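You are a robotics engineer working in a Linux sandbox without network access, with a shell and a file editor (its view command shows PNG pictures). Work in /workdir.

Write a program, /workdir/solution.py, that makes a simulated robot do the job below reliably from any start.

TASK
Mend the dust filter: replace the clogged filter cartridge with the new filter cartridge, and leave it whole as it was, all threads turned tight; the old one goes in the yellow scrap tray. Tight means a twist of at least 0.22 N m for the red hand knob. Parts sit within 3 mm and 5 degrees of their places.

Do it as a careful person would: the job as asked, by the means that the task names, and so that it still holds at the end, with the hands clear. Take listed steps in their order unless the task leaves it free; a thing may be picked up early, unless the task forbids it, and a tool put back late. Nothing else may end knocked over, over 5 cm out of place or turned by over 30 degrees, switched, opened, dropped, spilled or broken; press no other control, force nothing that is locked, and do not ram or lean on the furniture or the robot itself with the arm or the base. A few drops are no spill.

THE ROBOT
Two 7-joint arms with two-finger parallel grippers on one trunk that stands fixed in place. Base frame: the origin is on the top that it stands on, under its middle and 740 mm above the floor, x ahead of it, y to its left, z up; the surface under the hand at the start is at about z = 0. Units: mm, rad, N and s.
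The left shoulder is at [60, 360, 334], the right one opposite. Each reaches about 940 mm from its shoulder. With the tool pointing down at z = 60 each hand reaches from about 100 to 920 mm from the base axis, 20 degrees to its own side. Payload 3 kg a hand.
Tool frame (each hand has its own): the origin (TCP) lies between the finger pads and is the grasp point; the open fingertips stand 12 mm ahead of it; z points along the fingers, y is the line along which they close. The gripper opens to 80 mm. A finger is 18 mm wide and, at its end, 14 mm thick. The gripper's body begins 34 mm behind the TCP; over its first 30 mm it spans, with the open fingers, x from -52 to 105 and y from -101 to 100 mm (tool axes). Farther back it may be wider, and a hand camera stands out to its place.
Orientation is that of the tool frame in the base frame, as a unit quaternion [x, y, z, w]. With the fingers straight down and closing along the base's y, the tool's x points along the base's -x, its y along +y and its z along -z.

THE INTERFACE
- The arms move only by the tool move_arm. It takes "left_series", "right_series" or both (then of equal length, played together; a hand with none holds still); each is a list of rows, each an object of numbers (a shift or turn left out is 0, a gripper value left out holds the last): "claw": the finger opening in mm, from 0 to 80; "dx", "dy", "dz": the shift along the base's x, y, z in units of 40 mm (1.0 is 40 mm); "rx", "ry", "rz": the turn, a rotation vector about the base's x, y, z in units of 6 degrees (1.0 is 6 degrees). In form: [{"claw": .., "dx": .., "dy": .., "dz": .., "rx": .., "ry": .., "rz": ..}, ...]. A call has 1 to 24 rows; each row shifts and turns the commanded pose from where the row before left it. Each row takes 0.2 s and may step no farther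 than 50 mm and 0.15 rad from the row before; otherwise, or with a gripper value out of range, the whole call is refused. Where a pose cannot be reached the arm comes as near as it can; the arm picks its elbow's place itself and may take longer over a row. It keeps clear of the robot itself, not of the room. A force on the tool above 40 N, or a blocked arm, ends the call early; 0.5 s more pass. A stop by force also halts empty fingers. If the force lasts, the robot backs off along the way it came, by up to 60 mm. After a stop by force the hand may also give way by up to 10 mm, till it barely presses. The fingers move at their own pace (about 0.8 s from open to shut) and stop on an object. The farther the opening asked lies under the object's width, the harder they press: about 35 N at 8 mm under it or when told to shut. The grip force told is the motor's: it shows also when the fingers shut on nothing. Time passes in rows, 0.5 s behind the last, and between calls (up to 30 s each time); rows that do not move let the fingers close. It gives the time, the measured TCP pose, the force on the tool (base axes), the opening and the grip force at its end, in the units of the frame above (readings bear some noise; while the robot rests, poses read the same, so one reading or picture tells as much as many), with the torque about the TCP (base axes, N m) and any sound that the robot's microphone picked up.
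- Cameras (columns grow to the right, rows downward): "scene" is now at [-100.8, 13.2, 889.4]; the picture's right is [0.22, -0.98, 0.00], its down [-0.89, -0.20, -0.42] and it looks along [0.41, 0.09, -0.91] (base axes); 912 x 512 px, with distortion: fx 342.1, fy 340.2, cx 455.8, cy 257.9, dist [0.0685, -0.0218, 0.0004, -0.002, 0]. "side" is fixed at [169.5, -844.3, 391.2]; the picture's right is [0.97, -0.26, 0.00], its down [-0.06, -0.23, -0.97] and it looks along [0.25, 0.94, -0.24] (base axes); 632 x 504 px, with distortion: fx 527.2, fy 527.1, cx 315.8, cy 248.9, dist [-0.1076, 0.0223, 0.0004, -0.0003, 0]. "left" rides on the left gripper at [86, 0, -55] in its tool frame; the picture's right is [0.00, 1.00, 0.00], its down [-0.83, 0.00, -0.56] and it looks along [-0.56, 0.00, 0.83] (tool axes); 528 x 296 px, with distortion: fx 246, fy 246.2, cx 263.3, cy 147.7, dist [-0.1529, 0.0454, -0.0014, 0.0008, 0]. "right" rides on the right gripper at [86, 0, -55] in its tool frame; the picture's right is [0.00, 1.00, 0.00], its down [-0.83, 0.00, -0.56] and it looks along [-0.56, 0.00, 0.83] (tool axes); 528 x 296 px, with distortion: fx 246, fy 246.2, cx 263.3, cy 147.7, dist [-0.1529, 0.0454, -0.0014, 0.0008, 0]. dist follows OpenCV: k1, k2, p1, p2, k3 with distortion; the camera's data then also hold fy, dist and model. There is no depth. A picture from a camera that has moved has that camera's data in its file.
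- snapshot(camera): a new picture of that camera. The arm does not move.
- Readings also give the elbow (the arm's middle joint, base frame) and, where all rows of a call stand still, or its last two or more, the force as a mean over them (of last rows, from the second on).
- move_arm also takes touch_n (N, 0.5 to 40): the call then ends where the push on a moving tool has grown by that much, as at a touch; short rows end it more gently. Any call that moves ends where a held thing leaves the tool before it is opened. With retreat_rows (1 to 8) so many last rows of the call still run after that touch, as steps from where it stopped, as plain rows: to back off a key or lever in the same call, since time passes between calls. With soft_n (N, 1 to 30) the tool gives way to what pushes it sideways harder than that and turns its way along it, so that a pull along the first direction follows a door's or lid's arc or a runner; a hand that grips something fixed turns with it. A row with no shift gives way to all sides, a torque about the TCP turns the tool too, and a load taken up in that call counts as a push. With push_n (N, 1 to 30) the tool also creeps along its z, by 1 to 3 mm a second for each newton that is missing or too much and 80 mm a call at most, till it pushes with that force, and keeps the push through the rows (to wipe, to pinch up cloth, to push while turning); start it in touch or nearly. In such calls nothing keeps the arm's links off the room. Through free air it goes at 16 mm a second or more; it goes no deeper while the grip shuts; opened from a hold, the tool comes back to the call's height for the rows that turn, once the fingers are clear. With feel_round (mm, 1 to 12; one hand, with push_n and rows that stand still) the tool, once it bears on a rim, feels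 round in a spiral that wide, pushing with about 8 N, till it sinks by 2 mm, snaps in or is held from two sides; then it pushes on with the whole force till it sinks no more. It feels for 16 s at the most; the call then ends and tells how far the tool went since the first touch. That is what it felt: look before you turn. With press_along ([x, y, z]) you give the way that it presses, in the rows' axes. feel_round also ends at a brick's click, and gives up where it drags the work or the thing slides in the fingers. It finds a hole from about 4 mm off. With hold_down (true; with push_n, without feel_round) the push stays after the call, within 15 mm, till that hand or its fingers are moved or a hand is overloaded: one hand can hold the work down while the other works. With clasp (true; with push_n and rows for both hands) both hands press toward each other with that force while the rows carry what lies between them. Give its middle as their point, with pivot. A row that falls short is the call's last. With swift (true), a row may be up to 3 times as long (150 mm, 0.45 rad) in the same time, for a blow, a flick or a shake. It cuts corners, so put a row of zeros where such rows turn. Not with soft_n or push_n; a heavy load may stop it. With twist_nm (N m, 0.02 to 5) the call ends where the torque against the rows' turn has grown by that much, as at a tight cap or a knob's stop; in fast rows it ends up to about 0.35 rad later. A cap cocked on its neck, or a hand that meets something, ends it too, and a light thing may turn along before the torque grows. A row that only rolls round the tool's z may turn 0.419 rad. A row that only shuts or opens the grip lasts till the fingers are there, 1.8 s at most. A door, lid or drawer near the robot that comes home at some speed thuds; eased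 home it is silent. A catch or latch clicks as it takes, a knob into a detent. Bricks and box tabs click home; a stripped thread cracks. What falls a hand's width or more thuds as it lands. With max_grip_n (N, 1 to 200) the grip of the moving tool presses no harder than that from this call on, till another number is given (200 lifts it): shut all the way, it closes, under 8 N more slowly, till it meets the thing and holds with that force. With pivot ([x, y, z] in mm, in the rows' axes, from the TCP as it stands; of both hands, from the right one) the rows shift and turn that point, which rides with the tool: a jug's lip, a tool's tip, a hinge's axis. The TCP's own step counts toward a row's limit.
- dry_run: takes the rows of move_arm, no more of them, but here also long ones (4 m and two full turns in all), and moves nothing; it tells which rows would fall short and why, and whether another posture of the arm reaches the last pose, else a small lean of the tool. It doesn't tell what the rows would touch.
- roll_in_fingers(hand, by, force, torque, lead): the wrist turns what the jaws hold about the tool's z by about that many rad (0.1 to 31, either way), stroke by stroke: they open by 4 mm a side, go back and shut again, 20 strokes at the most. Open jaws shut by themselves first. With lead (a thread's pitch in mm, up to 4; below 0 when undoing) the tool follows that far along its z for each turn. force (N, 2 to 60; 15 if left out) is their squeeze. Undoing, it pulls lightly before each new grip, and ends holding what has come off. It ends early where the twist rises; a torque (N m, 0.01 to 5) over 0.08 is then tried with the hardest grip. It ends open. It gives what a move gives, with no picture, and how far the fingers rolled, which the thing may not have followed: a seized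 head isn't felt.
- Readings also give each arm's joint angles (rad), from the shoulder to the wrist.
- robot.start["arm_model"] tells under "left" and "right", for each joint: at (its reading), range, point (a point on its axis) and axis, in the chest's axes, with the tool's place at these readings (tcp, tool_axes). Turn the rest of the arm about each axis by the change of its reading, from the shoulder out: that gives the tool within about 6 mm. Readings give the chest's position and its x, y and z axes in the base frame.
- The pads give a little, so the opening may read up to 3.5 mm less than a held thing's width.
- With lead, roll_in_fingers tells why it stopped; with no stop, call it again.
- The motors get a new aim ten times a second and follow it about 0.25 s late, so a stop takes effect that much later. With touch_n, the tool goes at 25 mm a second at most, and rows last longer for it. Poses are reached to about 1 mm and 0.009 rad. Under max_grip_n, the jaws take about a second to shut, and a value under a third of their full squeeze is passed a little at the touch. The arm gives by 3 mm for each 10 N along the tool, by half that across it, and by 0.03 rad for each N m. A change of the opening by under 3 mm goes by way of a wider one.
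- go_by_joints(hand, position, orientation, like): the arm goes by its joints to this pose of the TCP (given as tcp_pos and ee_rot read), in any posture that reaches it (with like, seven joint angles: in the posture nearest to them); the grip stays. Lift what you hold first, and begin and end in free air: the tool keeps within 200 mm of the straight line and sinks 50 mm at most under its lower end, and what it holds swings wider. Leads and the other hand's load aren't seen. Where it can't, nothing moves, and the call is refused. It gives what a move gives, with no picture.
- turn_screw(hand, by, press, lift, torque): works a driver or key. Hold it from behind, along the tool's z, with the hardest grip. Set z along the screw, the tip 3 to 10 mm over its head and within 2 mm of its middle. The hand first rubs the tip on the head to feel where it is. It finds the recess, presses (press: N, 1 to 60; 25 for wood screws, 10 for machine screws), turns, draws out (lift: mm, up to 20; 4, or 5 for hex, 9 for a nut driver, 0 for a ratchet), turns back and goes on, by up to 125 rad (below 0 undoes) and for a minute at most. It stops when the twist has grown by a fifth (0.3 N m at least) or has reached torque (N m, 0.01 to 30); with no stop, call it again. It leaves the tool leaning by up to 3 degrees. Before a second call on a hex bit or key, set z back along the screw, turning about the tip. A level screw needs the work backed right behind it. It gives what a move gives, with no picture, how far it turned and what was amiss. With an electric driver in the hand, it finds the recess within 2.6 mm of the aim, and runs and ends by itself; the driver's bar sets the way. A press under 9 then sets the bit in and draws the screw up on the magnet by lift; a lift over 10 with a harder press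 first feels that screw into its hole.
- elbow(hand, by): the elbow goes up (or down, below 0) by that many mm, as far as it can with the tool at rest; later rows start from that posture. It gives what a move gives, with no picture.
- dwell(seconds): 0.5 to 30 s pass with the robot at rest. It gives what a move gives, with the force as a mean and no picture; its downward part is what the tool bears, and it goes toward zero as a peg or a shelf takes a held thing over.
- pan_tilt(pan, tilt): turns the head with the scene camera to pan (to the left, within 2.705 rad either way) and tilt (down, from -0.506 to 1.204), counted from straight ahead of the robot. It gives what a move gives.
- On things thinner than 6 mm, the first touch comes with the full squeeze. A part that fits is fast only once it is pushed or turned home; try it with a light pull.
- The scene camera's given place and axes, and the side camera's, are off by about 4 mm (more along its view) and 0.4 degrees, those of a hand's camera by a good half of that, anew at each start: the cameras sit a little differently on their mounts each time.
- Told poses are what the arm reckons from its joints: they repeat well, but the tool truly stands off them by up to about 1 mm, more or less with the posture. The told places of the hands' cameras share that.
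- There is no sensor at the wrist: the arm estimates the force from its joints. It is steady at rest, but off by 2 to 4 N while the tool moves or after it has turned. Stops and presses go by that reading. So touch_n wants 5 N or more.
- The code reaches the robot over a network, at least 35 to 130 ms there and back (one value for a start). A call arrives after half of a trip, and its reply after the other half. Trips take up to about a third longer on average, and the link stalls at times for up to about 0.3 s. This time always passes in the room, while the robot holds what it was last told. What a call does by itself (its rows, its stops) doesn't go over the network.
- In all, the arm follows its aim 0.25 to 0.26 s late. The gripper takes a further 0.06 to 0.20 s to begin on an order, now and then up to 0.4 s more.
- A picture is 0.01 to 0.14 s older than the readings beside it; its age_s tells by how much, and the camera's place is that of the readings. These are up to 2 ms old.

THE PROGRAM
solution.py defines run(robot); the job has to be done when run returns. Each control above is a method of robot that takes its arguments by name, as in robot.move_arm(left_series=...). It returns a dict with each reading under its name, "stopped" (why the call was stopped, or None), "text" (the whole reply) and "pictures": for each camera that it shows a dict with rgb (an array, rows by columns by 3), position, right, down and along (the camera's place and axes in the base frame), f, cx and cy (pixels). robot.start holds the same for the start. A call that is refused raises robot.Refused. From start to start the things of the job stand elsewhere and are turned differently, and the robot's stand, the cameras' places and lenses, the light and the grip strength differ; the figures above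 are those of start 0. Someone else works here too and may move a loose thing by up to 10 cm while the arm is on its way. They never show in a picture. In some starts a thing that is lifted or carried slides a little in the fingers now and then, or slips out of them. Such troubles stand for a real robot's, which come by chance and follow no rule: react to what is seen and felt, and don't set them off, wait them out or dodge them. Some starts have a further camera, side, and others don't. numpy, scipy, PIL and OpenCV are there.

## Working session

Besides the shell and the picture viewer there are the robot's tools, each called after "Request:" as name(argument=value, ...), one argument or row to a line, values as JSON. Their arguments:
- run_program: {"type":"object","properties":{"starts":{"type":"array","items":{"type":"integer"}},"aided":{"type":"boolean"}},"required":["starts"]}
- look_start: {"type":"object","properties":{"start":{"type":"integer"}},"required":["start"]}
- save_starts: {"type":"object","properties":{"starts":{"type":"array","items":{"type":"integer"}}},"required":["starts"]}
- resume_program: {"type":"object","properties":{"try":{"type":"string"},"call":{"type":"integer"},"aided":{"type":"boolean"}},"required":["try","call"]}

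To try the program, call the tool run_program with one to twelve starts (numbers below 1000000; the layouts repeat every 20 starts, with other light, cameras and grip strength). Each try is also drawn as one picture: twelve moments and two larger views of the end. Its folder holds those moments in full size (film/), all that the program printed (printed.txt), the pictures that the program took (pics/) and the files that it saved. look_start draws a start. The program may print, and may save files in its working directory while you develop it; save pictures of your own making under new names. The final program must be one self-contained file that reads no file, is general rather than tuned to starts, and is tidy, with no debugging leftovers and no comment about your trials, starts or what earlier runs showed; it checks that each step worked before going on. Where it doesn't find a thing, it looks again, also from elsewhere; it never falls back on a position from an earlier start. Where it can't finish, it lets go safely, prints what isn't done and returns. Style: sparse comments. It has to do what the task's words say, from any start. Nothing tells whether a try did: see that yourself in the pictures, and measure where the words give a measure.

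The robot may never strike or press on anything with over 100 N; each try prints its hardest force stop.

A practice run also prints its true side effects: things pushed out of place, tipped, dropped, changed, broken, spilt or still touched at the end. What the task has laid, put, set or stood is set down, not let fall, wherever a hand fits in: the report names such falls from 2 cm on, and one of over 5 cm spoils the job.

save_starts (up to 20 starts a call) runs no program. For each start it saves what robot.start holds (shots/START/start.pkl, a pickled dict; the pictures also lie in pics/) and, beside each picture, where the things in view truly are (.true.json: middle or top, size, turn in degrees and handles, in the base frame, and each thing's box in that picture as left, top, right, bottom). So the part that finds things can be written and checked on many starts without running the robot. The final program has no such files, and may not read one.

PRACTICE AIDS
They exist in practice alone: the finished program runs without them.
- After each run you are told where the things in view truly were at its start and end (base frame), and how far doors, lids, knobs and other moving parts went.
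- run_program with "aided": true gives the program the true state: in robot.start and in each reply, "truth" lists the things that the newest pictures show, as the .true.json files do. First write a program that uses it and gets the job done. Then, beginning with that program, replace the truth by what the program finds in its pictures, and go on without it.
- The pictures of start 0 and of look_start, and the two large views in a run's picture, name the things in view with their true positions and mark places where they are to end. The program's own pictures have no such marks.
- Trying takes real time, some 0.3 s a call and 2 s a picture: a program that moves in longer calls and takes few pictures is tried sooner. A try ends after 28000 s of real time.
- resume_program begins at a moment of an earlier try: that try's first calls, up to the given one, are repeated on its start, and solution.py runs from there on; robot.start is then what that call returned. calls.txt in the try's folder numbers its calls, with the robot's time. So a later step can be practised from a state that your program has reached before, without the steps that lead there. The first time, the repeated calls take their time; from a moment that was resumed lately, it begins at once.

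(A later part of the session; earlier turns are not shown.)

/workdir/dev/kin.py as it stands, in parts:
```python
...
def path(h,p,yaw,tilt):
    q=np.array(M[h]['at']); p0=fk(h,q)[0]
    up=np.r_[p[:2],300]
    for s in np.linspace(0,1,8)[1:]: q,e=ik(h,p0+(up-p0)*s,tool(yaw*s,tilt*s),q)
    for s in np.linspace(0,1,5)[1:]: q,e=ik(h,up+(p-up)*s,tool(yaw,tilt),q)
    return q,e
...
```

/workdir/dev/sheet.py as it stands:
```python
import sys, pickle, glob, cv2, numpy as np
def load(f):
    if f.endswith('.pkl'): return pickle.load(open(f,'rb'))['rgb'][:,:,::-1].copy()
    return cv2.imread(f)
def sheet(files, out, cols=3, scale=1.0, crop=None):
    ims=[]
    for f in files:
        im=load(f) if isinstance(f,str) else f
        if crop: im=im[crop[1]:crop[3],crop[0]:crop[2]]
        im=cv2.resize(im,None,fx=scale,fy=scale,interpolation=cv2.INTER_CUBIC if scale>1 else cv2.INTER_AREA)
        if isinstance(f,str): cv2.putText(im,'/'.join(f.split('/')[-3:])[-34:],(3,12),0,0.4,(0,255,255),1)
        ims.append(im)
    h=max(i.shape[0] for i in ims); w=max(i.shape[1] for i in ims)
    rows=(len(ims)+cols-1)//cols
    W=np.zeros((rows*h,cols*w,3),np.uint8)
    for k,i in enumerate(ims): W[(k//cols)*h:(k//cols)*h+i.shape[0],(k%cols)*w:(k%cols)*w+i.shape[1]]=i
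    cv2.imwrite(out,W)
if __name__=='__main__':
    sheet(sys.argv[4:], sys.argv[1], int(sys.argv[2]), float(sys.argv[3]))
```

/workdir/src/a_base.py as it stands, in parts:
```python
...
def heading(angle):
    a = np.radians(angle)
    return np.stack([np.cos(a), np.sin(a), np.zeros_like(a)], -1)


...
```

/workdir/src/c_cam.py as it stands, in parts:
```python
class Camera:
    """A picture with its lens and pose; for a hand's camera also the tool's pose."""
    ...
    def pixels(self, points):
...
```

Request:
run_program(
  starts=[1,10,3,12],
  aided=true,
)

```text
start 1: the program ran to its end; ended at 337 s after 218 calls; force stops 0; side effects: none; picture: runs/019_start1/film.png
truly, at the start (base frame, mm): new filter cartridge middle [278.0, -199.0, 38.0], turned 142.0 degrees; filter bowl middle [327.0, -88.0, 94.0], turned -90.0 degrees; red hand knob middle [327.0, -89.0, 160.0], turned -90.0 degrees; clogged filter cartridge middle [327.0, -88.0, 78.0], turned -90.0 degrees; tray top [180.0, 151.0, 4.0], turned -62.0 degrees; leaflet middle [600.0, -138.0, 133.0], turned -94.0 degrees
truly, at the end (base frame, mm): new filter cartridge middle [328.0, -88.0, 78.0], turned 151.0 degrees; filter bowl middle [327.0, -88.0, 94.0], turned -100.0 degrees; red hand knob middle [326.0, -89.0, 160.0], turned -147.0 degrees; clogged filter cartridge middle [180.0, 151.0, 42.0], turned -91.0 degrees; tray top [180.0, 151.0, 4.0], turned -62.0 degrees
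163.9, 0.5, 0.0] e [0.0, 0.1, -2.1, -0.1, 0.0] F [-3.5, 2.0, 3.8] T 0.04 g 62.1 q [0.7, -0.2, 0.1, 2.8, 0.0, 0.5, 0.8]   
  stroke 11 0.02 0.04
    r 317.8 [326.7, -87.9, 163.6, 180.8, -0.1] e [-0.3, 0.1, -2.4, 0.2, -0.1] F [1.5, 0.1, 0.7] T 0.1 g 62.1 q [1.1, -0.2, -0.3, 2.8, -0.1, 0.5, -2.3]   
    pic 38 right stroke knob
  truth -108.0 [148.0, 172.0] 0
    r 319.7 [326.8, -87.9, 163.6, 180.5, -0.1] e [-0.2, 0.1, -2.4, -0.1, -0.1] F [1.1, -0.4, 0.8] T 0.11 g 42.2 q [1.1, -0.2, -0.3, 2.8, -0.1, 0.5, -2.3] {'max_grip_n': 15}  
    r 322.3 [327.6, -88.3, 164.1, 0.9, 0.2] e [0.6, -0.3, -1.9, 0.3, 0.2] F [-1.1, 0.2, 4.0] T 0.72 g 42.0 q [0.7, -0.2, 0.1, 2.8, 0.0, 0.5, 0.7]   
    r 323.5 [326.5, -87.8, 164.1, 0.3, 0.2] e [-0.5, 0.2, -1.9, -0.2, 0.2] F [-4.0, 1.8, 4.7] T 0.41 g 62.1 q [0.7, -0.2, 0.1, 2.8, 0.1, 0.5, 0.8]   
  stroke 12 0.72 0.41
    r 325.7 [326.8, -88.0, 163.9, 181.1, 0.0] e [-0.2, 0.0, -2.1, 0.6, 0.0] F [0.7, -0.2, 0.9] T 0.11 g 62.1 q [1.0, -0.2, -0.3, 2.8, -0.1, 0.5, -2.3]   
    pic 39 right stroke knob
  truth -147.0 [148.0, 172.0] 0
    r 326.5 [327.0, -88.1, 163.9, 176.3, -0.1] e [0.0, -0.1, -2.1, -0.1, -0.1] F [1.0, -0.2, 1.0] T 0.06 g 62.1 q [1.0, -0.2, -0.2, 2.8, -0.1, 0.5, -2.2]   
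    r 328.2 [327.0, -88.0, 163.8, 176.4, -0.1] e [0.0, 0.0, -2.2, 0.0, -0.1] F [1.8, 0.8, 0.6] T 0.21 g 41.8 q [1.0, -0.2, -0.2, 2.8, -0.1, 0.5, -2.2] {'max_grip_n': 200}  
    r 329.4 [326.1, -87.5, 163.7, 172.1, 0.0] e [-0.9, 0.5, -2.3, 0.7, 0.0] F [-2.1, 0.9, 3.3] T 0.27 g 41.5 q [1.0, -0.2, -0.2, 2.8, -0.1, 0.5, -2.1]   
    r 330.6 [326.5, -87.4, 163.8, 166.8, 0.3] e [-0.5, 0.6, -2.2, 0.4, 0.3] F [-1.2, 1.1, 0.7] T 0.26 g 41.0 q [1.0, -0.2, -0.2, 2.8, -0.1, 0.5, -2.1]   
    r 331.7 [326.9, -88.6, 163.8, 166.2, 0.3] e [-0.1, -0.6, -2.2, -0.2, 0.3] F [0.3, -0.2, 0.3] T 0.03 g 80.1 q [1.0, -0.2, -0.2, 2.8, -0.1, 0.5, -2.0]   
  final twist 0.23
    pic 40 right tight knob
  truth -147.0 [148.0, 172.0] 0
STEP clear the hands 0 331.7 161.8
    r 333.0 [327.2, -88.0, 297.9, 166.2, 0.3] e [0.2, 0.0, -2.1, -0.2, 0.3] F [0.7, -0.7, 0.0] T 0.08 g 80.1 q [1.0, -0.5, -0.2, 2.6, -0.1, 1.0, -2.0]   
    r 336.4 [330.1, -380.1, 400.0, -0.3, 33.8] e [0.0, 0.0, 0.0, 0.0, 0.0] F [-4.1, 3.9, 2.5] T 0.6 g 80.1 q [-0.0, -0.5, -0.0, 2.4, -0.0, 1.9, -0.0] {'swing': [0.0, 0.0, -0.0, -0.0, 0.0, -0.0, 0.0]}  
    r 337.4 [330.1, -380.1, 400.1, 0.3, 33.8] e [0.1, -0.1, 0.1, 0.3, -0.2] F [-2.9, 3.6, 3.2] T 0.58 g 80.1 q [-0.0, -0.5, -0.0, 2.4, -0.0, 1.9, -0.1]   
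DONE 337.4

start 10: the program ran to its end; ended at 105 s after 48 calls; force stops 0; side effects: df nut is still touched; picture: runs/019_start10/film.png
truly, at the start (base frame, mm): new filter cartridge middle [97.0, -99.0, 38.0], turned 117.0 degrees; filter bowl middle [227.0, -38.0, 94.0], turned -90.0 degrees; red hand knob middle [227.0, -39.0, 160.0], turned -90.0 degrees; clogged filter cartridge middle [227.0, -38.0, 78.0], turned -90.0 degrees; tray top [296.0, 260.0, 4.0], turned -75.0 degrees; leaflet middle [495.0, -80.0, 133.0], turned -89.0 degrees; yellow scrap tray middle [296.0, 260.0, 18.0], turned -75.0 degrees
truly, at the end (base frame, mm): new filter cartridge middle [97.0, -99.0, 38.0], turned 117.0 degrees; filter bowl middle [227.0, -38.0, 94.0], turned -90.0 degrees; red hand knob middle [127.0, 121.0, 14.0], turned -179.0 degrees; clogged filter cartridge middle [227.0, -38.0, 78.0], turned -90.0 degrees; tray top [296.0, 260.0, 4.0], turned -75.0 degrees; yellow scrap tray middle [296.0, 260.0, 18.0], turned -75.0 degrees; leaflet middle [495.0, -80.0, 133.0], turned -89.0 degrees
 63.6 [227.0, -37.3, 171.1, 198.2, -0.1] e [0.0, 0.7, -3.3, 0.2, -0.1] F [-1.5, 7.8, -13.1] T -0.13 g 41.8 q [1.0, -0.2, 0.1, 2.8, 0.0, 0.6, -2.4]   
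    r 67.9 [226.9, -37.3, 171.5, 17.9, -0.4] e [-0.1, 0.7, 1.1, -0.1, -0.4] F [-0.2, 2.1, -2.8] T -0.06 g 41.6 q [0.5, -0.3, 0.6, 2.8, 0.3, 0.6, 0.6]   
    r 70.3 [226.8, -37.7, 172.2, 198.1, -0.2] e [-0.2, 0.3, -2.8, 0.1, -0.2] F [0.6, 6.5, -13.0] T -0.22 g 41.6 q [1.0, -0.3, 0.1, 2.8, 0.0, 0.6, -2.4]   
    r 74.5 [227.0, -37.6, 172.2, 17.8, -0.5] e [0.0, 0.4, 1.2, -0.2, -0.5] F [-1.8, 0.9, -1.5] T -0.04 g 41.6 q [0.6, -0.3, 0.6, 2.8, 0.3, 0.6, 0.6]   
    r 77.0 [226.5, -37.3, 172.8, 198.3, -0.3] e [-0.5, 0.7, -2.8, 0.3, -0.3] F [-0.9, 8.9, -9.5] T -0.16 g 41.6 q [1.0, -0.3, 0.1, 2.8, 0.0, 0.6, -2.4]   
    r 81.3 [226.5, -37.2, 173.1, 17.7, -0.4] e [-0.5, 0.8, 1.5, -0.3, -0.4] F [0.5, 1.8, -1.0] T 0.12 g 41.6 q [0.6, -0.3, 0.6, 2.8, 0.3, 0.6, 0.6]   
    r 83.7 [227.1, -37.7, 173.8, 198.1, -0.3] e [0.1, 0.3, -2.4, 0.1, -0.3] F [1.5, 4.7, -11.4] T -0.15 g 41.6 q [1.0, -0.3, 0.1, 2.8, 0.0, 0.6, -2.4]   
    r 88.0 [226.8, -37.8, 173.4, 17.7, -0.5] e [-0.2, 0.2, 1.2, -0.3, -0.5] F [-2.1, 0.6, -1.0] T 0.0 g 41.6 q [0.6, -0.3, 0.6, 2.8, 0.3, 0.6, 0.6]   
    r 90.4 [227.0, -37.2, 174.1, 198.2, -0.2] e [0.0, 0.8, -2.8, 0.2, -0.2] F [-0.2, 8.8, -11.5] T -0.16 g 41.6 q [1.0, -0.3, 0.1, 2.8, 0.0, 0.6, -2.4]   
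    r 94.7 [227.1, -37.3, 174.6, 17.7, -0.5] e [0.1, 0.7, 1.7, -0.3, -0.5] F [1.7, 4.2, -1.6] T -0.11 g 41.6 q [0.5, -0.3, 0.6, 2.8, 0.3, 0.6, 0.6]   
    r 97.0 [226.8, -37.9, 179.3, 197.9, -0.3] e [-0.2, 0.1, 1.8, -0.1, -0.3] F [-2.1, 1.2, -2.8] T -0.25 g 41.6 q [1.0, -0.3, 0.1, 2.8, 0.0, 0.6, -2.4]   
  strokes 12
  parking knob 1.08 [127.0, 122.0, 18.0, 102.0, 0.0]
    r 98.2 [226.6, -38.4, 198.8, 197.8, -0.3] e [-0.4, -0.4, 1.8, -0.2, -0.3] F [-1.5, 0.6, -3.6] T -0.22 g 41.6 q [1.0, -0.3, 0.1, 2.8, 0.0, 0.7, -2.4]   
    r 101.6 [127.0, 122.1, 198.7, 102.3, -0.1] e [0.0, 0.1, 1.7, 0.3, -0.1] F [-1.4, -0.6, -2.7] T -0.15 g 41.2 q [1.0, 0.0, 0.4, 2.4, -0.0, 0.7, -0.3]   
    pic 8 right held knob
    r 104.0 [127.3, 122.5, 35.1, 101.9, -0.2] e [0.3, 0.5, 2.1, -0.1, -0.2] F [-1.2, 0.9, -1.6] T -0.04 g 41.2 q [1.1, 0.5, 0.3, 2.4, -0.4, 0.3, -0.1]   
    r 105.1 [127.2, 122.2, 30.9, 101.9, -0.2] e [0.2, 0.2, 22.9, -0.1, -0.2] F [0.2, 1.4, -2.6] T 0.06 g 41.2 q [1.1, 0.5, 0.3, 2.4, -0.4, 0.3, -0.1] {'touch_n': 7} stopped in row 1 (right hand): the force on the tool changed 
RETRY something is under the knob

start 3: the program ran to its end; ended at 345 s after 211 calls; force stops 0; side effects: none; picture: runs/019_start3/film.png
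truly, at the start (base frame, mm): new filter cartridge middle [193.0, -229.0, 38.0], turned 124.0 degrees; filter bowl middle [277.0, -88.0, 94.0], turned -90.0 degrees; red hand knob middle [277.0, -89.0, 160.0], turned -90.0 degrees; clogged filter cartridge middle [277.0, -88.0, 78.0], turned -90.0 degrees; tray top [139.0, 177.0, 4.0], turned -52.0 degrees; leaflet middle [531.0, -177.0, 133.0], turned -95.0 degrees
truly, at the end (base frame, mm): new filter cartridge middle [277.0, -88.0, 78.0], turned 131.0 degrees; filter bowl middle [277.0, -87.0, 94.0], turned -80.0 degrees; red hand knob middle [278.0, -87.0, 160.0], turned 39.0 degrees; clogged filter cartridge middle [140.0, 180.0, 42.0], turned -170.0 degrees; tray top [139.0, 177.0, 4.0], turned -52.0 degrees; leaflet middle [531.0, -177.0, 133.0], turned -95.0 degrees
9, -87.6, 163.8, 6.2, 0.1] e [0.9, 0.4, -2.2, -0.2, 0.1] F [5.5, 4.0, 1.3] T 0.36 g 42.1 q [0.5, -0.3, 0.5, 2.9, 0.3, 0.6, 0.6]   
    r 324.1 [277.9, -87.7, 163.8, 6.1, 0.1] e [0.9, 0.3, -2.2, -0.3, 0.1] F [1.4, 3.8, 0.9] T 0.43 g 61.9 q [0.5, -0.3, 0.5, 2.9, 0.3, 0.6, 0.6]   
  stroke 11 0.36 0.43
    r 326.3 [277.0, -87.1, 164.0, 187.0, 0.3] e [0.0, 0.9, -2.0, 0.6, 0.3] F [2.7, -1.0, 1.8] T 0.0 g 61.9 q [0.9, -0.3, -0.0, 2.9, -0.0, 0.5, -2.3]   
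    pic 38 right stroke knob
  truth 79.0 [148.0, 172.0] 0
    r 328.2 [277.2, -88.0, 163.9, 186.7, 0.2] e [0.2, 0.0, -2.1, 0.2, 0.2] F [1.2, -0.3, 0.5] T -0.07 g 42.1 q [0.9, -0.3, -0.0, 2.9, -0.0, 0.5, -2.3] {'max_grip_n': 15}  
    r 330.4 [276.9, -87.7, 163.3, 6.7, 0.2] e [-0.1, 0.3, -2.7, 0.2, 0.2] F [5.9, 2.2, 0.9] T 0.55 g 42.1 q [0.5, -0.3, 0.5, 2.9, 0.3, 0.6, 0.6]   
    r 331.4 [277.1, -87.6, 164.5, 6.7, 0.2] e [0.1, 0.4, -1.5, 0.2, 0.2] F [4.0, 4.3, 0.8] T 0.33 g 61.9 q [0.5, -0.3, 0.5, 2.9, 0.3, 0.6, 0.6]   
  stroke 12 0.55 0.33
    r 333.6 [277.0, -87.5, 164.4, 187.1, 0.3] e [0.0, 0.5, -1.6, 0.7, 0.3] F [-0.5, -2.4, 0.5] T -0.04 g 61.9 q [0.9, -0.3, -0.0, 2.9, -0.0, 0.5, -2.3]   
    pic 39 right stroke knob
  truth 40.0 [148.0, 172.0] 0
    r 334.5 [277.1, -87.5, 164.4, 183.4, 0.2] e [0.1, 0.5, -1.6, 0.1, 0.2] F [1.5, -2.2, 0.3] T 0.04 g 61.9 q [0.9, -0.3, -0.0, 2.9, -0.0, 0.5, -2.3]   
    r 336.2 [277.1, -87.9, 164.3, 183.4, 0.2] e [0.1, 0.1, -1.7, 0.1, 0.2] F [-1.2, -1.5, 1.7] T -0.28 g 41.8 q [0.9, -0.3, -0.0, 2.9, -0.0, 0.5, -2.3] {'max_grip_n': 200}  
    r 337.4 [277.4, -88.1, 164.3, 179.2, 0.1] e [0.4, -0.1, -1.7, 0.9, 0.1] F [2.6, -5.8, 0.0] T 0.33 g 41.8 q [0.9, -0.3, -0.0, 2.9, -0.0, 0.5, -2.2]   
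    r 339.0 [277.3, -88.3, 164.1, 179.0, 0.1] e [0.3, -0.3, -1.9, 0.7, 0.1] F [1.4, -1.3, -0.5] T 0.04 g 79.6 q [0.9, -0.3, -0.0, 2.9, -0.0, 0.5, -2.2]   
  final twist 0.29000000000000004
    pic 40 right tight knob
  truth 39.0 [148.0, 172.0] 0
STEP clear the hands 0 339.0 168.7
    r 340.3 [277.5, -88.3, 298.1, 178.5, 0.2] e [0.5, -0.3, -1.9, 0.2, 0.2] F [0.4, -0.9, -0.1] T 0.03 g 79.6 q [0.9, -0.6, -0.0, 2.7, -0.0, 1.0, -2.2]   
    r 344.1 [330.2, -380.1, 400.5, 0.0, 34.0] e [0.0, 0.0, 0.0, 0.0, 0.0] F [3.7, 5.2, 0.8] T 0.37 g 79.6 q [-0.0, -0.5, -0.0, 2.4, -0.0, 1.9, -0.0] {'swing': [0.0, 0.0, -0.0, -0.0, -0.0, -0.0, 0.0]}  
    r 345.1 [330.0, -379.9, 399.3, 0.1, 34.0] e [0.0, 0.1, -0.7, 0.1, -0.0] F [3.0, 5.6, 1.6] T 0.47 g 79.6 q [-0.0, -0.5, -0.0, 2.4, -0.0, 1.9, -0.0]   
DONE 345.1

start 12: the program ran to its end; ended at 346 s after 215 calls; force stops 0; side effects: none; picture: runs/019_start12/film.png
truly, at the start (base frame, mm): new filter cartridge middle [43.0, -160.0, 38.0], turned 171.0 degrees; filter bowl middle [327.0, -88.0, 94.0], turned -90.0 degrees; red hand knob middle [327.0, -89.0, 160.0], turned -90.0 degrees; clogged filter cartridge middle [327.0, -88.0, 78.0], turned -90.0 degrees; tray top [246.0, 157.0, 4.0], turned -60.0 degrees; leaflet middle [583.0, -216.0, 133.0], turned -94.0 degrees
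truly, at the end (base frame, mm): new filter cartridge middle [327.0, -89.0, 78.0], turned 172.0 degrees; filter bowl middle [327.0, -87.0, 94.0], turned -130.0 degrees; red hand knob middle [326.0, -89.0, 160.0], turned -149.0 degrees; clogged filter cartridge middle [246.0, 158.0, 42.0], turned -88.0 degrees; tray top [246.0, 157.0, 4.0], turned -60.0 degrees; leaflet middle [583.0, -216.0, 133.0], turned -94.0 degrees
, -0.2, -2.1, -0.2, -0.3] F [1.2, 1.4, -2.9] T 0.77 g 61.9 q [0.6, -0.2, 0.2, 2.8, 0.1, 0.5, 0.8]   
  stroke 11 0.77 0.77
    r 326.6 [327.0, -87.0, 164.3, 180.9, -0.2] e [-0.1, 0.7, -1.9, 0.4, -0.2] F [-1.7, -0.1, -1.4] T 0.03 g 61.9 q [0.9, -0.2, -0.1, 2.8, -0.0, 0.5, -2.3]   
    pic 38 right stroke knob
  truth -112.0 [148.0, 172.0] 0
    r 328.4 [327.0, -87.7, 164.1, 180.2, -0.2] e [-0.1, -0.0, -2.1, -0.3, -0.2] F [-1.2, -0.4, -1.1] T 0.14 g 41.9 q [0.9, -0.2, -0.1, 2.8, -0.0, 0.5, -2.3] {'max_grip_n': 15}  
    r 331.1 [327.2, -88.4, 164.0, 0.5, 0.0] e [0.1, -0.8, -2.0, -0.1, 0.0] F [2.6, -4.2, -1.1] T 1.1 g 41.9 q [0.5, -0.2, 0.3, 2.8, 0.1, 0.5, 0.7]   
    r 332.5 [327.2, -88.4, 164.0, 0.3, 0.0] e [0.1, -0.8, -2.0, -0.2, 0.0] F [1.3, 0.8, -1.7] T 0.72 g 61.8 q [0.5, -0.2, 0.3, 2.8, 0.1, 0.5, 0.7]   
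  stroke 12 1.1 0.72
    r 334.6 [326.5, -87.5, 163.8, 180.6, 0.0] e [-0.6, 0.2, -2.2, 0.0, 0.0] F [-0.1, -0.4, -0.9] T 0.07 g 61.8 q [0.9, -0.2, -0.1, 2.8, -0.0, 0.5, -2.3]   
    pic 39 right stroke knob
  truth -149.0 [148.0, 172.0] 0
    r 335.4 [326.5, -87.5, 163.8, 175.0, -0.0] e [-0.6, 0.2, -2.2, -0.0, -0.0] F [0.3, -1.1, -1.3] T 0.1 g 61.8 q [0.9, -0.2, -0.1, 2.8, -0.0, 0.5, -2.2]   
    r 337.1 [326.4, -87.8, 163.7, 175.0, -0.1] e [-0.8, -0.1, -2.3, -0.0, -0.1] F [-1.0, -5.4, -0.6] T 0.21 g 41.9 q [0.9, -0.2, -0.1, 2.8, -0.0, 0.5, -2.2] {'max_grip_n': 200}  
    r 338.3 [326.8, -87.5, 163.7, 170.2, 0.0] e [-0.3, 0.2, -2.3, 0.3, 0.0] F [0.4, 0.5, -1.2] T 0.35 g 41.5 q [0.9, -0.2, -0.1, 2.8, -0.0, 0.5, -2.2]   
    r 339.4 [325.9, -87.2, 163.6, 165.3, 0.1] e [-1.2, 0.5, -2.4, 0.3, 0.1] F [-2.9, 4.1, -1.0] T 0.38 g 41.1 q [0.8, -0.2, -0.0, 2.8, -0.0, 0.5, -2.1]   
    r 340.6 [327.0, -87.6, 163.7, 164.8, 0.0] e [-0.1, 0.1, -2.3, -0.1, 0.0] F [-0.2, 1.2, -2.0] T 0.07 g 80.0 q [0.8, -0.2, -0.0, 2.8, -0.0, 0.5, -2.1]   
  final twist 0.31
    pic 40 right tight knob
  truth -149.0 [148.0, 172.0] 0
STEP clear the hands 0 340.6 158.8
    r 341.8 [326.6, -88.0, 298.4, 164.8, -0.1] e [-0.5, -0.3, -1.6, -0.1, -0.1] F [-1.3, 0.9, -0.8] T 0.05 g 80.0 q [0.8, -0.5, -0.0, 2.6, -0.0, 1.0, -2.1]   
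    r 345.2 [330.1, -379.9, 399.8, -0.1, 34.1] e [0.0, 0.0, 0.0, 0.0, 0.0] F [2.1, 0.6, -2.1] T 1.17 g 80.0 q [-0.0, -0.5, -0.0, 2.4, -0.0, 1.9, -0.0] {'swing': [0.0, 0.0, -0.0, 0.0, -0.0, -0.0, 0.0]}  
    r 346.2 [330.2, -380.2, 400.0, 0.0, 34.1] e [0.2, -0.2, 0.0, 0.0, 0.1] F [2.4, 0.6, -1.9] T 1.08 g 80.0 q [-0.0, -0.5, -0.0, 2.4, -0.0, 1.9, -0.0]   
DONE 346.2
```

```bash
cd /workdir; grep -hE "^(STEP|RETRY|SLIP|LANDED|DONE|  seat|  knob t|  pull|  final|  strokes|Trace)|refused" runs/019*/printed.txt | cut -c1-150
```

```text
STEP find the filter, the tray and the new cartridge 0 0.0 0.0
STEP take the knob off 0 1.9 1.9
  strokes 12
STEP take the bowl off 0 108.8 4.6
STEP put the clogged cartridge in the tray 0 132.2 4.6
STEP fit the new cartridge 0 136.9 156.8
  seat new cartridge True -0.4000000000000057
STEP put the bowl back 0 186.7 161.8
  seat bowl True -0.5999999999999943
STEP screw the knob on and tighten it 0 214.1 161.8
  knob touch [ 3.27000000e+02 -8.81000000e+01  1.73400000e+02  1.80458822e+02
  pull 0.10000000000002274
  final twist 0.23
STEP clear the hands 0 331.7 161.8
DONE 337.4
STEP find the filter, the tray and the new cartridge 0 0.0 0.0
STEP take the knob off 0 1.7 1.7
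  strokes 12
RETRY something is under the knob
STEP find the filter, the tray and the new cartridge 0 0.0 0.0
STEP take the knob off 0 2.0 2.0
  strokes 12
STEP take the bowl off 0 108.0 4.7
STEP put the clogged cartridge in the tray 0 130.5 4.7
STEP fit the new cartridge 0 134.3 154.1
  seat new cartridge True -0.09999999999999432
STEP put the bowl back 0 192.3 158.8
  seat bowl True -0.8000000000000114
STEP screw the knob on and tighten it 0 217.0 158.8
  knob touch [ 3.26800000e+02 -8.80000000e+01  1.73700000e+02  1.80802013e+02
  pull 0.09999999999999432
  final twist 0.31
STEP clear the hands 0 340.6 158.8
DONE 346.2
STEP find the filter, the tray and the new cartridge 0 0.0 0.0
STEP take the knob off 0 2.0 2.0
  strokes 12
STEP take the bowl off 0 114.4 4.9
STEP put the clogged cartridge in the tray 0 135.2 4.9
STEP fit the new cartridge 0 140.4 163.2
  seat new cartridge True 0.5999999999999943
STEP put the bowl back 0 192.2 168.7
  seat bowl True -0.30000000000001137
STEP screw the knob on and tighten it 0 216.6 168.7
  knob touch [ 2.77100000e+02 -8.81000000e+01  1.73500000e+02  1.85959342e+02
  pull 0.0
  final twist 0.29000000000000004
STEP clear the hands 0 339.0 168.7
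DONE 345.1
```

```bash
cd /workdir
python3 dev/sheet.py v/a.png 4 0.8 runs/019_start10/s00{1,2,4,5,6,7,8}.pkl runs/019_start1/s0{08,09,10,11,12,13,14,15,16,17,18,19,20,21,22,23,24,25,26,27,28}.pkl; grep -h " pic " runs/019_start1/printed.txt | head -30 | tr '\n' ';'; grep -A12 "held knob" runs/019_start1/printed.txt | tail -13 | cut -c1-170
```

```text
    pic 1 right survey;    pic 2 left survey;    pic 3 scene survey;    pic 4 right calib;    pic 5 right calib;    pic 6 right calib;    pic 7 right gripped knob;    pic 8 right held knob;    pic 9 right approach bowl;    pic 10 right gripped bowl;    pic 11 right held bowl;    pic 12 left approach clogged cartridge;    pic 13 left gripped clogged cartridge;    pic 14 left held clogged cartridge;    pic 15 left released clogged cartridge;    pic 16 right approach new cartridge;    pic 17 right gripped new cartridge;    pic 18 right held new cartridge;    pic 19 right released new cartridge;    pic 20 right approach bowl;    pic 21 right gripped bowl;    pic 22 right held bowl;    pic 23 right released bowl;    pic 24 right approach knob;    pic 25 right gripped knob;    pic 26 right held knob;    pic 27 right stroke knob;    pic 28 right stroke knob;    pic 29 right stroke knob;    pic 30 right stroke knob;    pic 26 right held knob
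    r 231.3 [327.0, -88.1, 173.4, 180.5, -0.2] e [0.0, -0.1, 7.4, -0.1, -0.2] F [0.5, 0.2, 2.8] T 0.12 g 41.8 q [1.1, -0.2, -0.3, 2.8, -0.1, 0.6, -2.3] {'touch_n': 6} sto
  knob touch [ 3.27000000e+02 -8.81000000e+01  1.73400000e+02  1.80458822e+02
 -2.30098599e-01]
    r 232.1 [327.0, -88.0, 173.4, 180.5, -0.2] e [0.0, 0.0, 2.0, -0.1, -0.2] F [-1.1, -1.2, 7.9] T 0.11 g 41.8 q [1.1, -0.2, -0.3, 2.8, -0.1, 0.6, -2.3]   
    r 234.3 [326.8, -88.1, 172.7, 0.3, -0.2] e [-0.2, -0.1, 1.9, -0.2, -0.2] F [-4.7, 0.4, 10.5] T 0.19 g 41.8 q [0.7, -0.2, 0.1, 2.8, 0.1, 0.6, 0.8]   
    r 235.1 [326.8, -88.1, 172.8, 0.3, -0.0] e [-0.2, -0.1, -4.0, -0.2, -0.0] F [-0.1, 5.1, -5.4] T 0.23 g 41.8 q [0.7, -0.2, 0.1, 2.8, 0.1, 0.6, 0.8]   
  pull 0.10000000000002274
    r 235.8 [326.7, -88.1, 172.8, 0.3, 0.1] e [-0.3, -0.1, 0.0, -0.2, 0.1] F [-3.1, 2.4, 4.2] T 0.26 g 41.8 q [0.7, -0.2, 0.1, 2.8, 0.1, 0.6, 0.7]   
    r 236.8 [326.8, -88.1, 172.8, 0.3, 0.1] e [-0.2, -0.1, 0.0, -0.2, 0.1] F [-2.5, 2.2, 3.1] T 0.26 g 61.9 q [0.7, -0.2, 0.1, 2.8, 0.1, 0.6, 0.7]   
  stroke 0 0.26 0.26
    r 239.0 [326.7, -88.1, 172.5, 181.1, 0.1] e [-0.3, -0.1, -0.3, 0.6, 0.1] F [0.8, 0.2, 1.3] T -0.06 g 61.9 q [1.1, -0.2, -0.3, 2.8, -0.1, 0.6, -2.3]   
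    pic 27 right stroke knob
```

View /workdir/v/a.png

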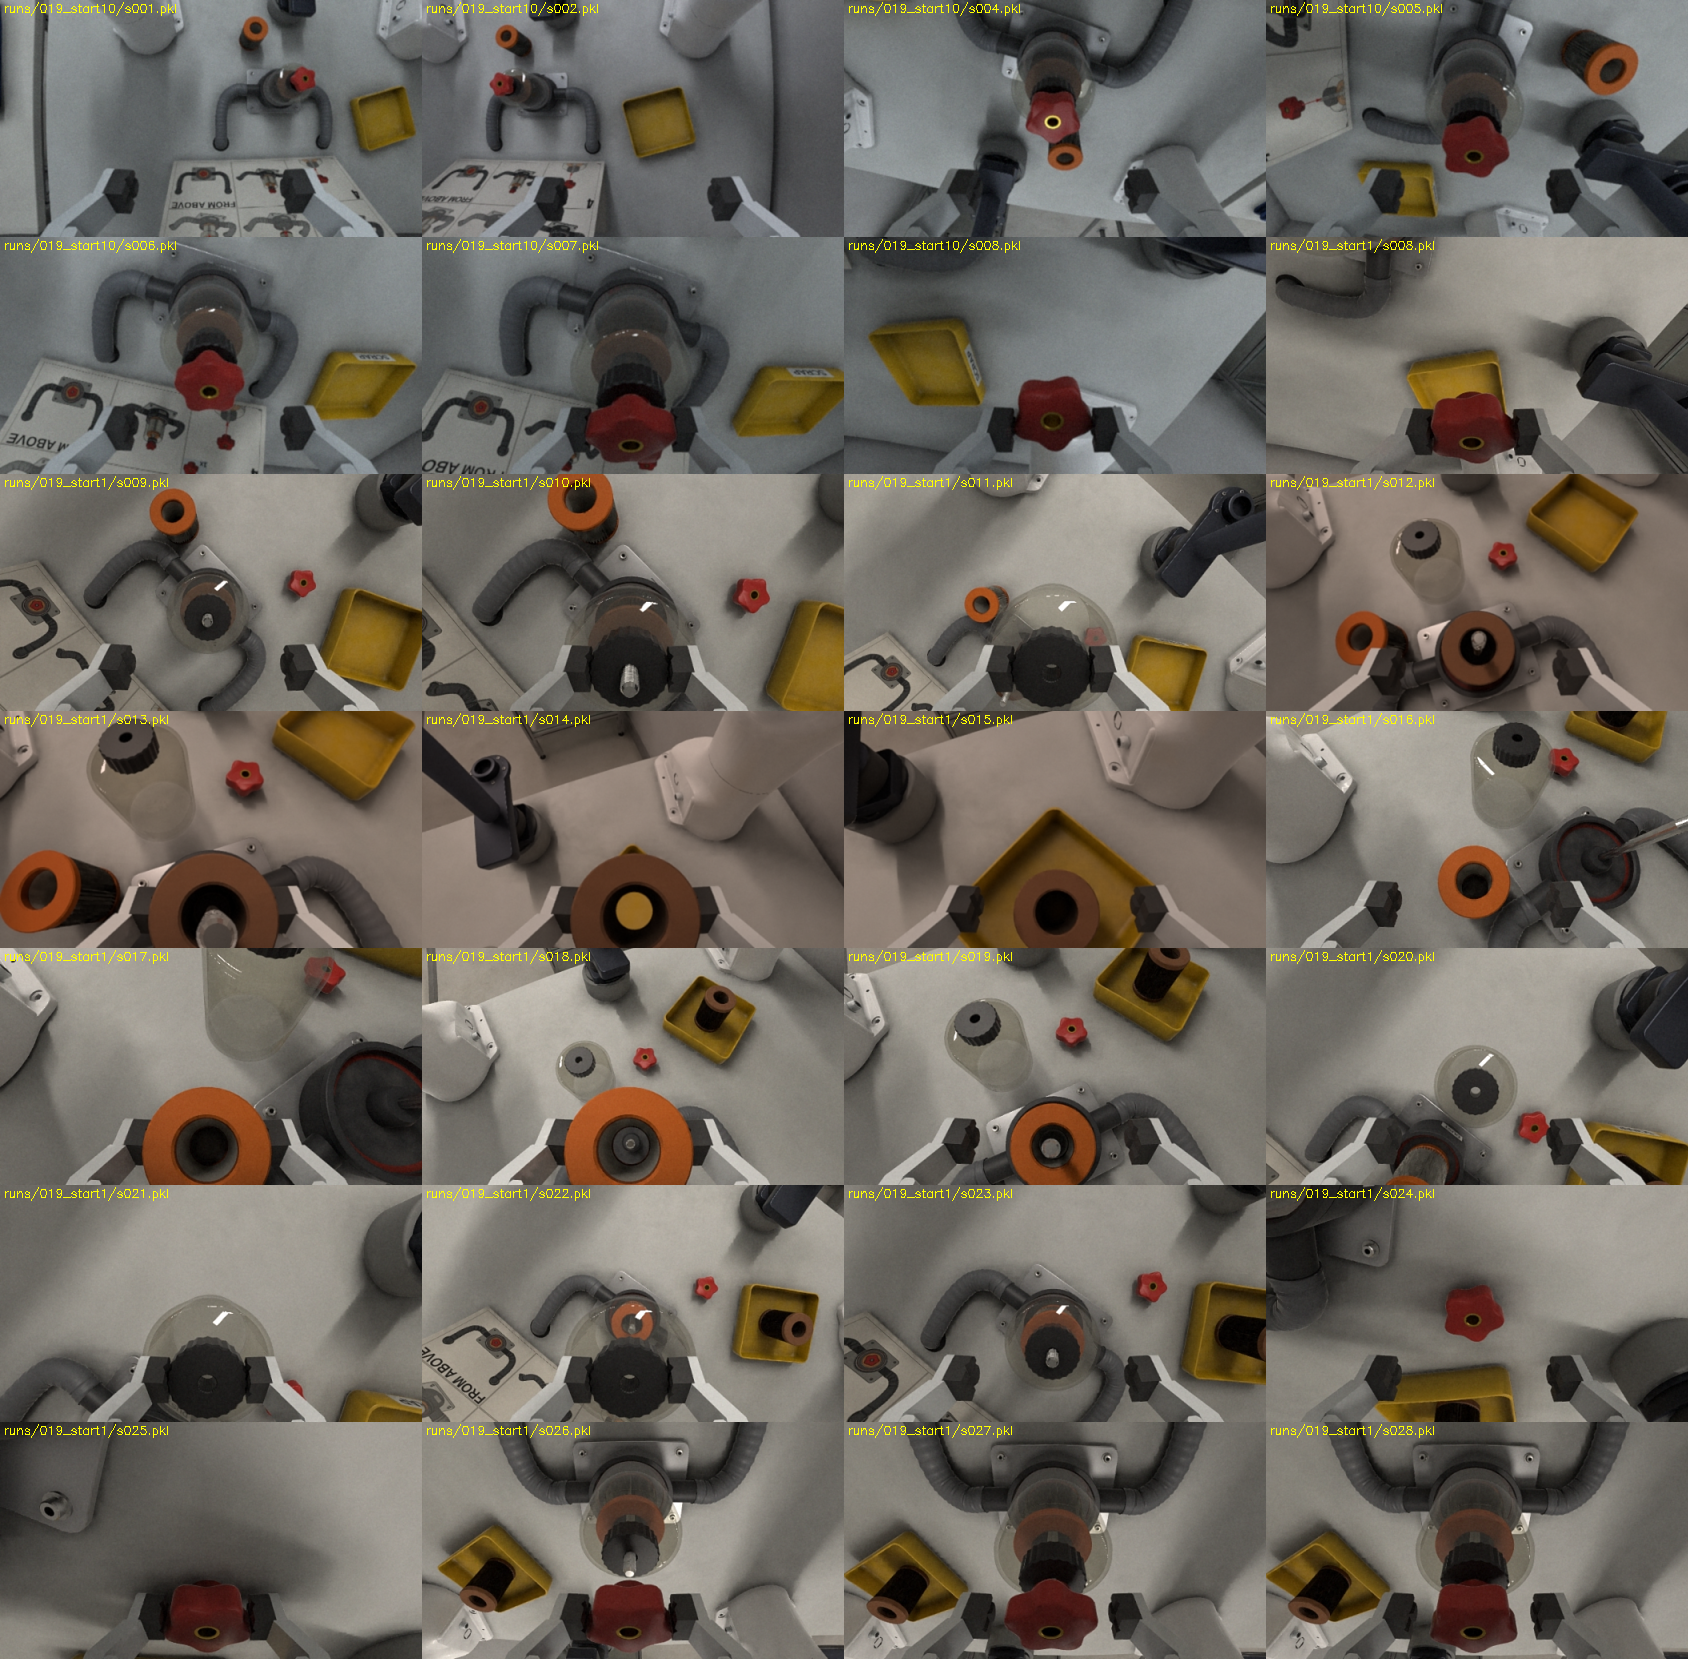

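```bash
cd /workdir; cat > dev/t2.py <<'E'
import sys,pickle,glob,json
sys.path.insert(0,'/workdir')
import numpy as np, cv2, solution as S
np.set_printoptions(precision=2,suppress=True,linewidth=170)
def wb(rgb):
    f=cv2.GaussianBlur(rgb.astype(np.float32),(0,0),0.7)+2
    s=f[::3,::3].reshape(-1,3); g=s.mean(1)
    s=s[(g>np.percentile(g,45))&(s.max(1)<1.45*s.min(1))]
    return f/np.median(s,0)
def stat(c,P):
    f=wb(c.rgb); uv=c.pixels(P); ok=(uv>1).all(1)&(uv[:,0]<c.rgb.shape[1]-2)&(uv[:,1]<c.rgb.shape[0]-2)
    if ok.sum()<5: return None
    v=f[uv[ok,1].round().astype(int),uv[ok,0].round().astype(int)]
    h=cv2.cvtColor(v[None].astype(np.float32),cv2.COLOR_RGB2HSV)[0]; h[:,0]=(h[:,0]+180)%360-180
    return np.median(h,0)
ring=lambda r:r*S.heading(np.arange(0,360,15.))
out={}
for f in sorted(glob.glob('runs/01[89]*/s*.pkl')):
    p=pickle.load(open(f,'rb')); c=S.Camera(p); T={t['name']:t for t in p['truth']}
    tag=p['tag']
    def add(k,P):
        r=stat(c,P)
        if r is not None: out.setdefault(k,[]).append(r)
    for n,k,r in (('red hand knob','knob',12),('new filter cartridge','new',21),('clogged filter cartridge','clogged',21),('filter bowl','bowl',14)):
        if n in T and (k in tag or (tag=='survey' and k in('knob','new') and p['cam']!='scene')) and T[n]['tilt']<3: add(k,np.r_[T[n]['centre'][:2],T[n]['foot_top_z'][1]]+ring(r))
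    if 'filter bowl' in T and tag=='approach bowl' and T['filter bowl']['foot_top_z'][0]<2: add('body',np.r_[T['filter bowl']['centre'][:2],80]+ring(33))
    if 'tray' in T and tag=='survey': add('tray',np.r_[T['tray']['top']]+ring(30))
for k,v in out.items():
    v=np.array(v); print(k,len(v),'min',v.min(0),'med',np.median(v,0),'max',v.max(0))
for s in range(20):
    st=pickle.load(open(f'shots/{s}/start.pkl','rb')); c=S.Camera(st['pictures']['scene']); T={t['name']:t for t in json.load(open(f'shots/{s}/pics/000_scene.true.json'))['things']}
    r=[]
    for n,rr in (('red hand knob',12),('new filter cartridge',21)):
        if n in T: r.append(stat(c,np.r_[T[n]['centre'][:2],T[n]['foot_top_z'][1]]+ring(rr)))
    if 'tray' in T: r.append(stat(c,np.r_[T['tray']['top']]+ring(30)))
    print(s,*r)
E
python3 dev/t2.py
```

```text
knob 78 min [-2.4   0.28  0.46] med [0.75 0.5  0.55] max [4.04 0.74 1.08]
new 24 min [20.49  0.67  0.69] med [22.1   0.77  1.03] max [23.04  0.81  1.41]
tray 18 min [-135.8     0.01    0.85] med [42.51  0.72  0.96] max [43.35  0.77  1.18]
bowl 26 min [-146.27    0.02    0.15] med [-87.78   0.04   0.23] max [40.99  0.09  0.5 ]
clogged 16 min [21.86  0.49  0.45] med [22.3   0.51  0.65] max [23.33  0.57  0.73]
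body 3 min [46.54  0.06  0.66] med [47.53  0.07  0.71] max [48.51  0.07  0.81]
0 [2.46 0.52 0.87] [20.08  0.14  0.65] [42.53  0.74  0.93]
1 [2.72 0.75 0.91] [23.05  0.79  1.05] [-121.16    0.01    1.  ]
2 [2.5  0.74 0.8 ] [24.36  0.83  0.71] [43.46  0.72  0.85]
3 [5.36 0.38 0.94] [23.15  0.53  0.75] [42.73  0.74  1.01]
4 [2.97 0.73 0.96] [22.93  0.78  0.99] [43.43  0.75  1.05]
5 [4.11 0.62 0.87] [23.34  0.76  0.76] [43.69  0.78  0.97]
6 [2.29 0.73 0.9 ] [23.3   0.79  0.7 ] [43.42  0.78  0.94]
7 [2.54 0.75 0.9 ] [22.95  0.78  0.77] [43.08  0.75  1.01]
8 [2.43 0.73 0.89] [22.04  0.75  1.15] [43.38  0.75  0.84]
9 [2.17 0.74 0.98] [22.53  0.8   1.09] [43.    0.74  1.04]
10 [3.91 0.69 0.82] [21.84  0.68  0.94] [42.91  0.73  0.87]
11 [2.5  0.74 0.96] [23.66  0.84  0.77] [43.31  0.76  1.02]
12 [2.85 0.72 0.77] [23.03  0.78  0.92] [-127.13    0.02    0.97]
13 [2.54 0.75 0.89] [23.3   0.81  0.97] [43.18  0.77  1.01]
14 [2.03 0.55 0.75] [22.98  0.59  0.86] [43.48  0.72  0.81]
15 [2.47 0.75 0.89] [23.58  0.83  0.75] [43.33  0.77  0.95]
16 [3.91 0.67 0.9 ] [23.38  0.74  0.96] [43.64  0.77  0.94]
17 [3.35 0.73 0.88] [23.2   0.78  0.83] [43.45  0.77  0.95]
18 [3.86 0.7  0.84] [23.3   0.65  0.66] [43.04  0.75  0.87]
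19 [3.02 0.74 0.93] [23.41  0.82  0.89] [43.37  0.76  0.97]
```

```bash
cd /workdir; python3 - <<'E'
import sys; sys.path.insert(0,'dev')
from sheet import *
fs=['runs/019_start1/s019.pkl','runs/019_start1/s024.pkl','runs/019_start3/s020.pkl','runs/019_start3/s022.pkl','runs/019_start12/s018.pkl','runs/019_start12/s026.pkl']
sheet(fs,'v/a.png',2,1.7)
E
```

```text
(no output)
```

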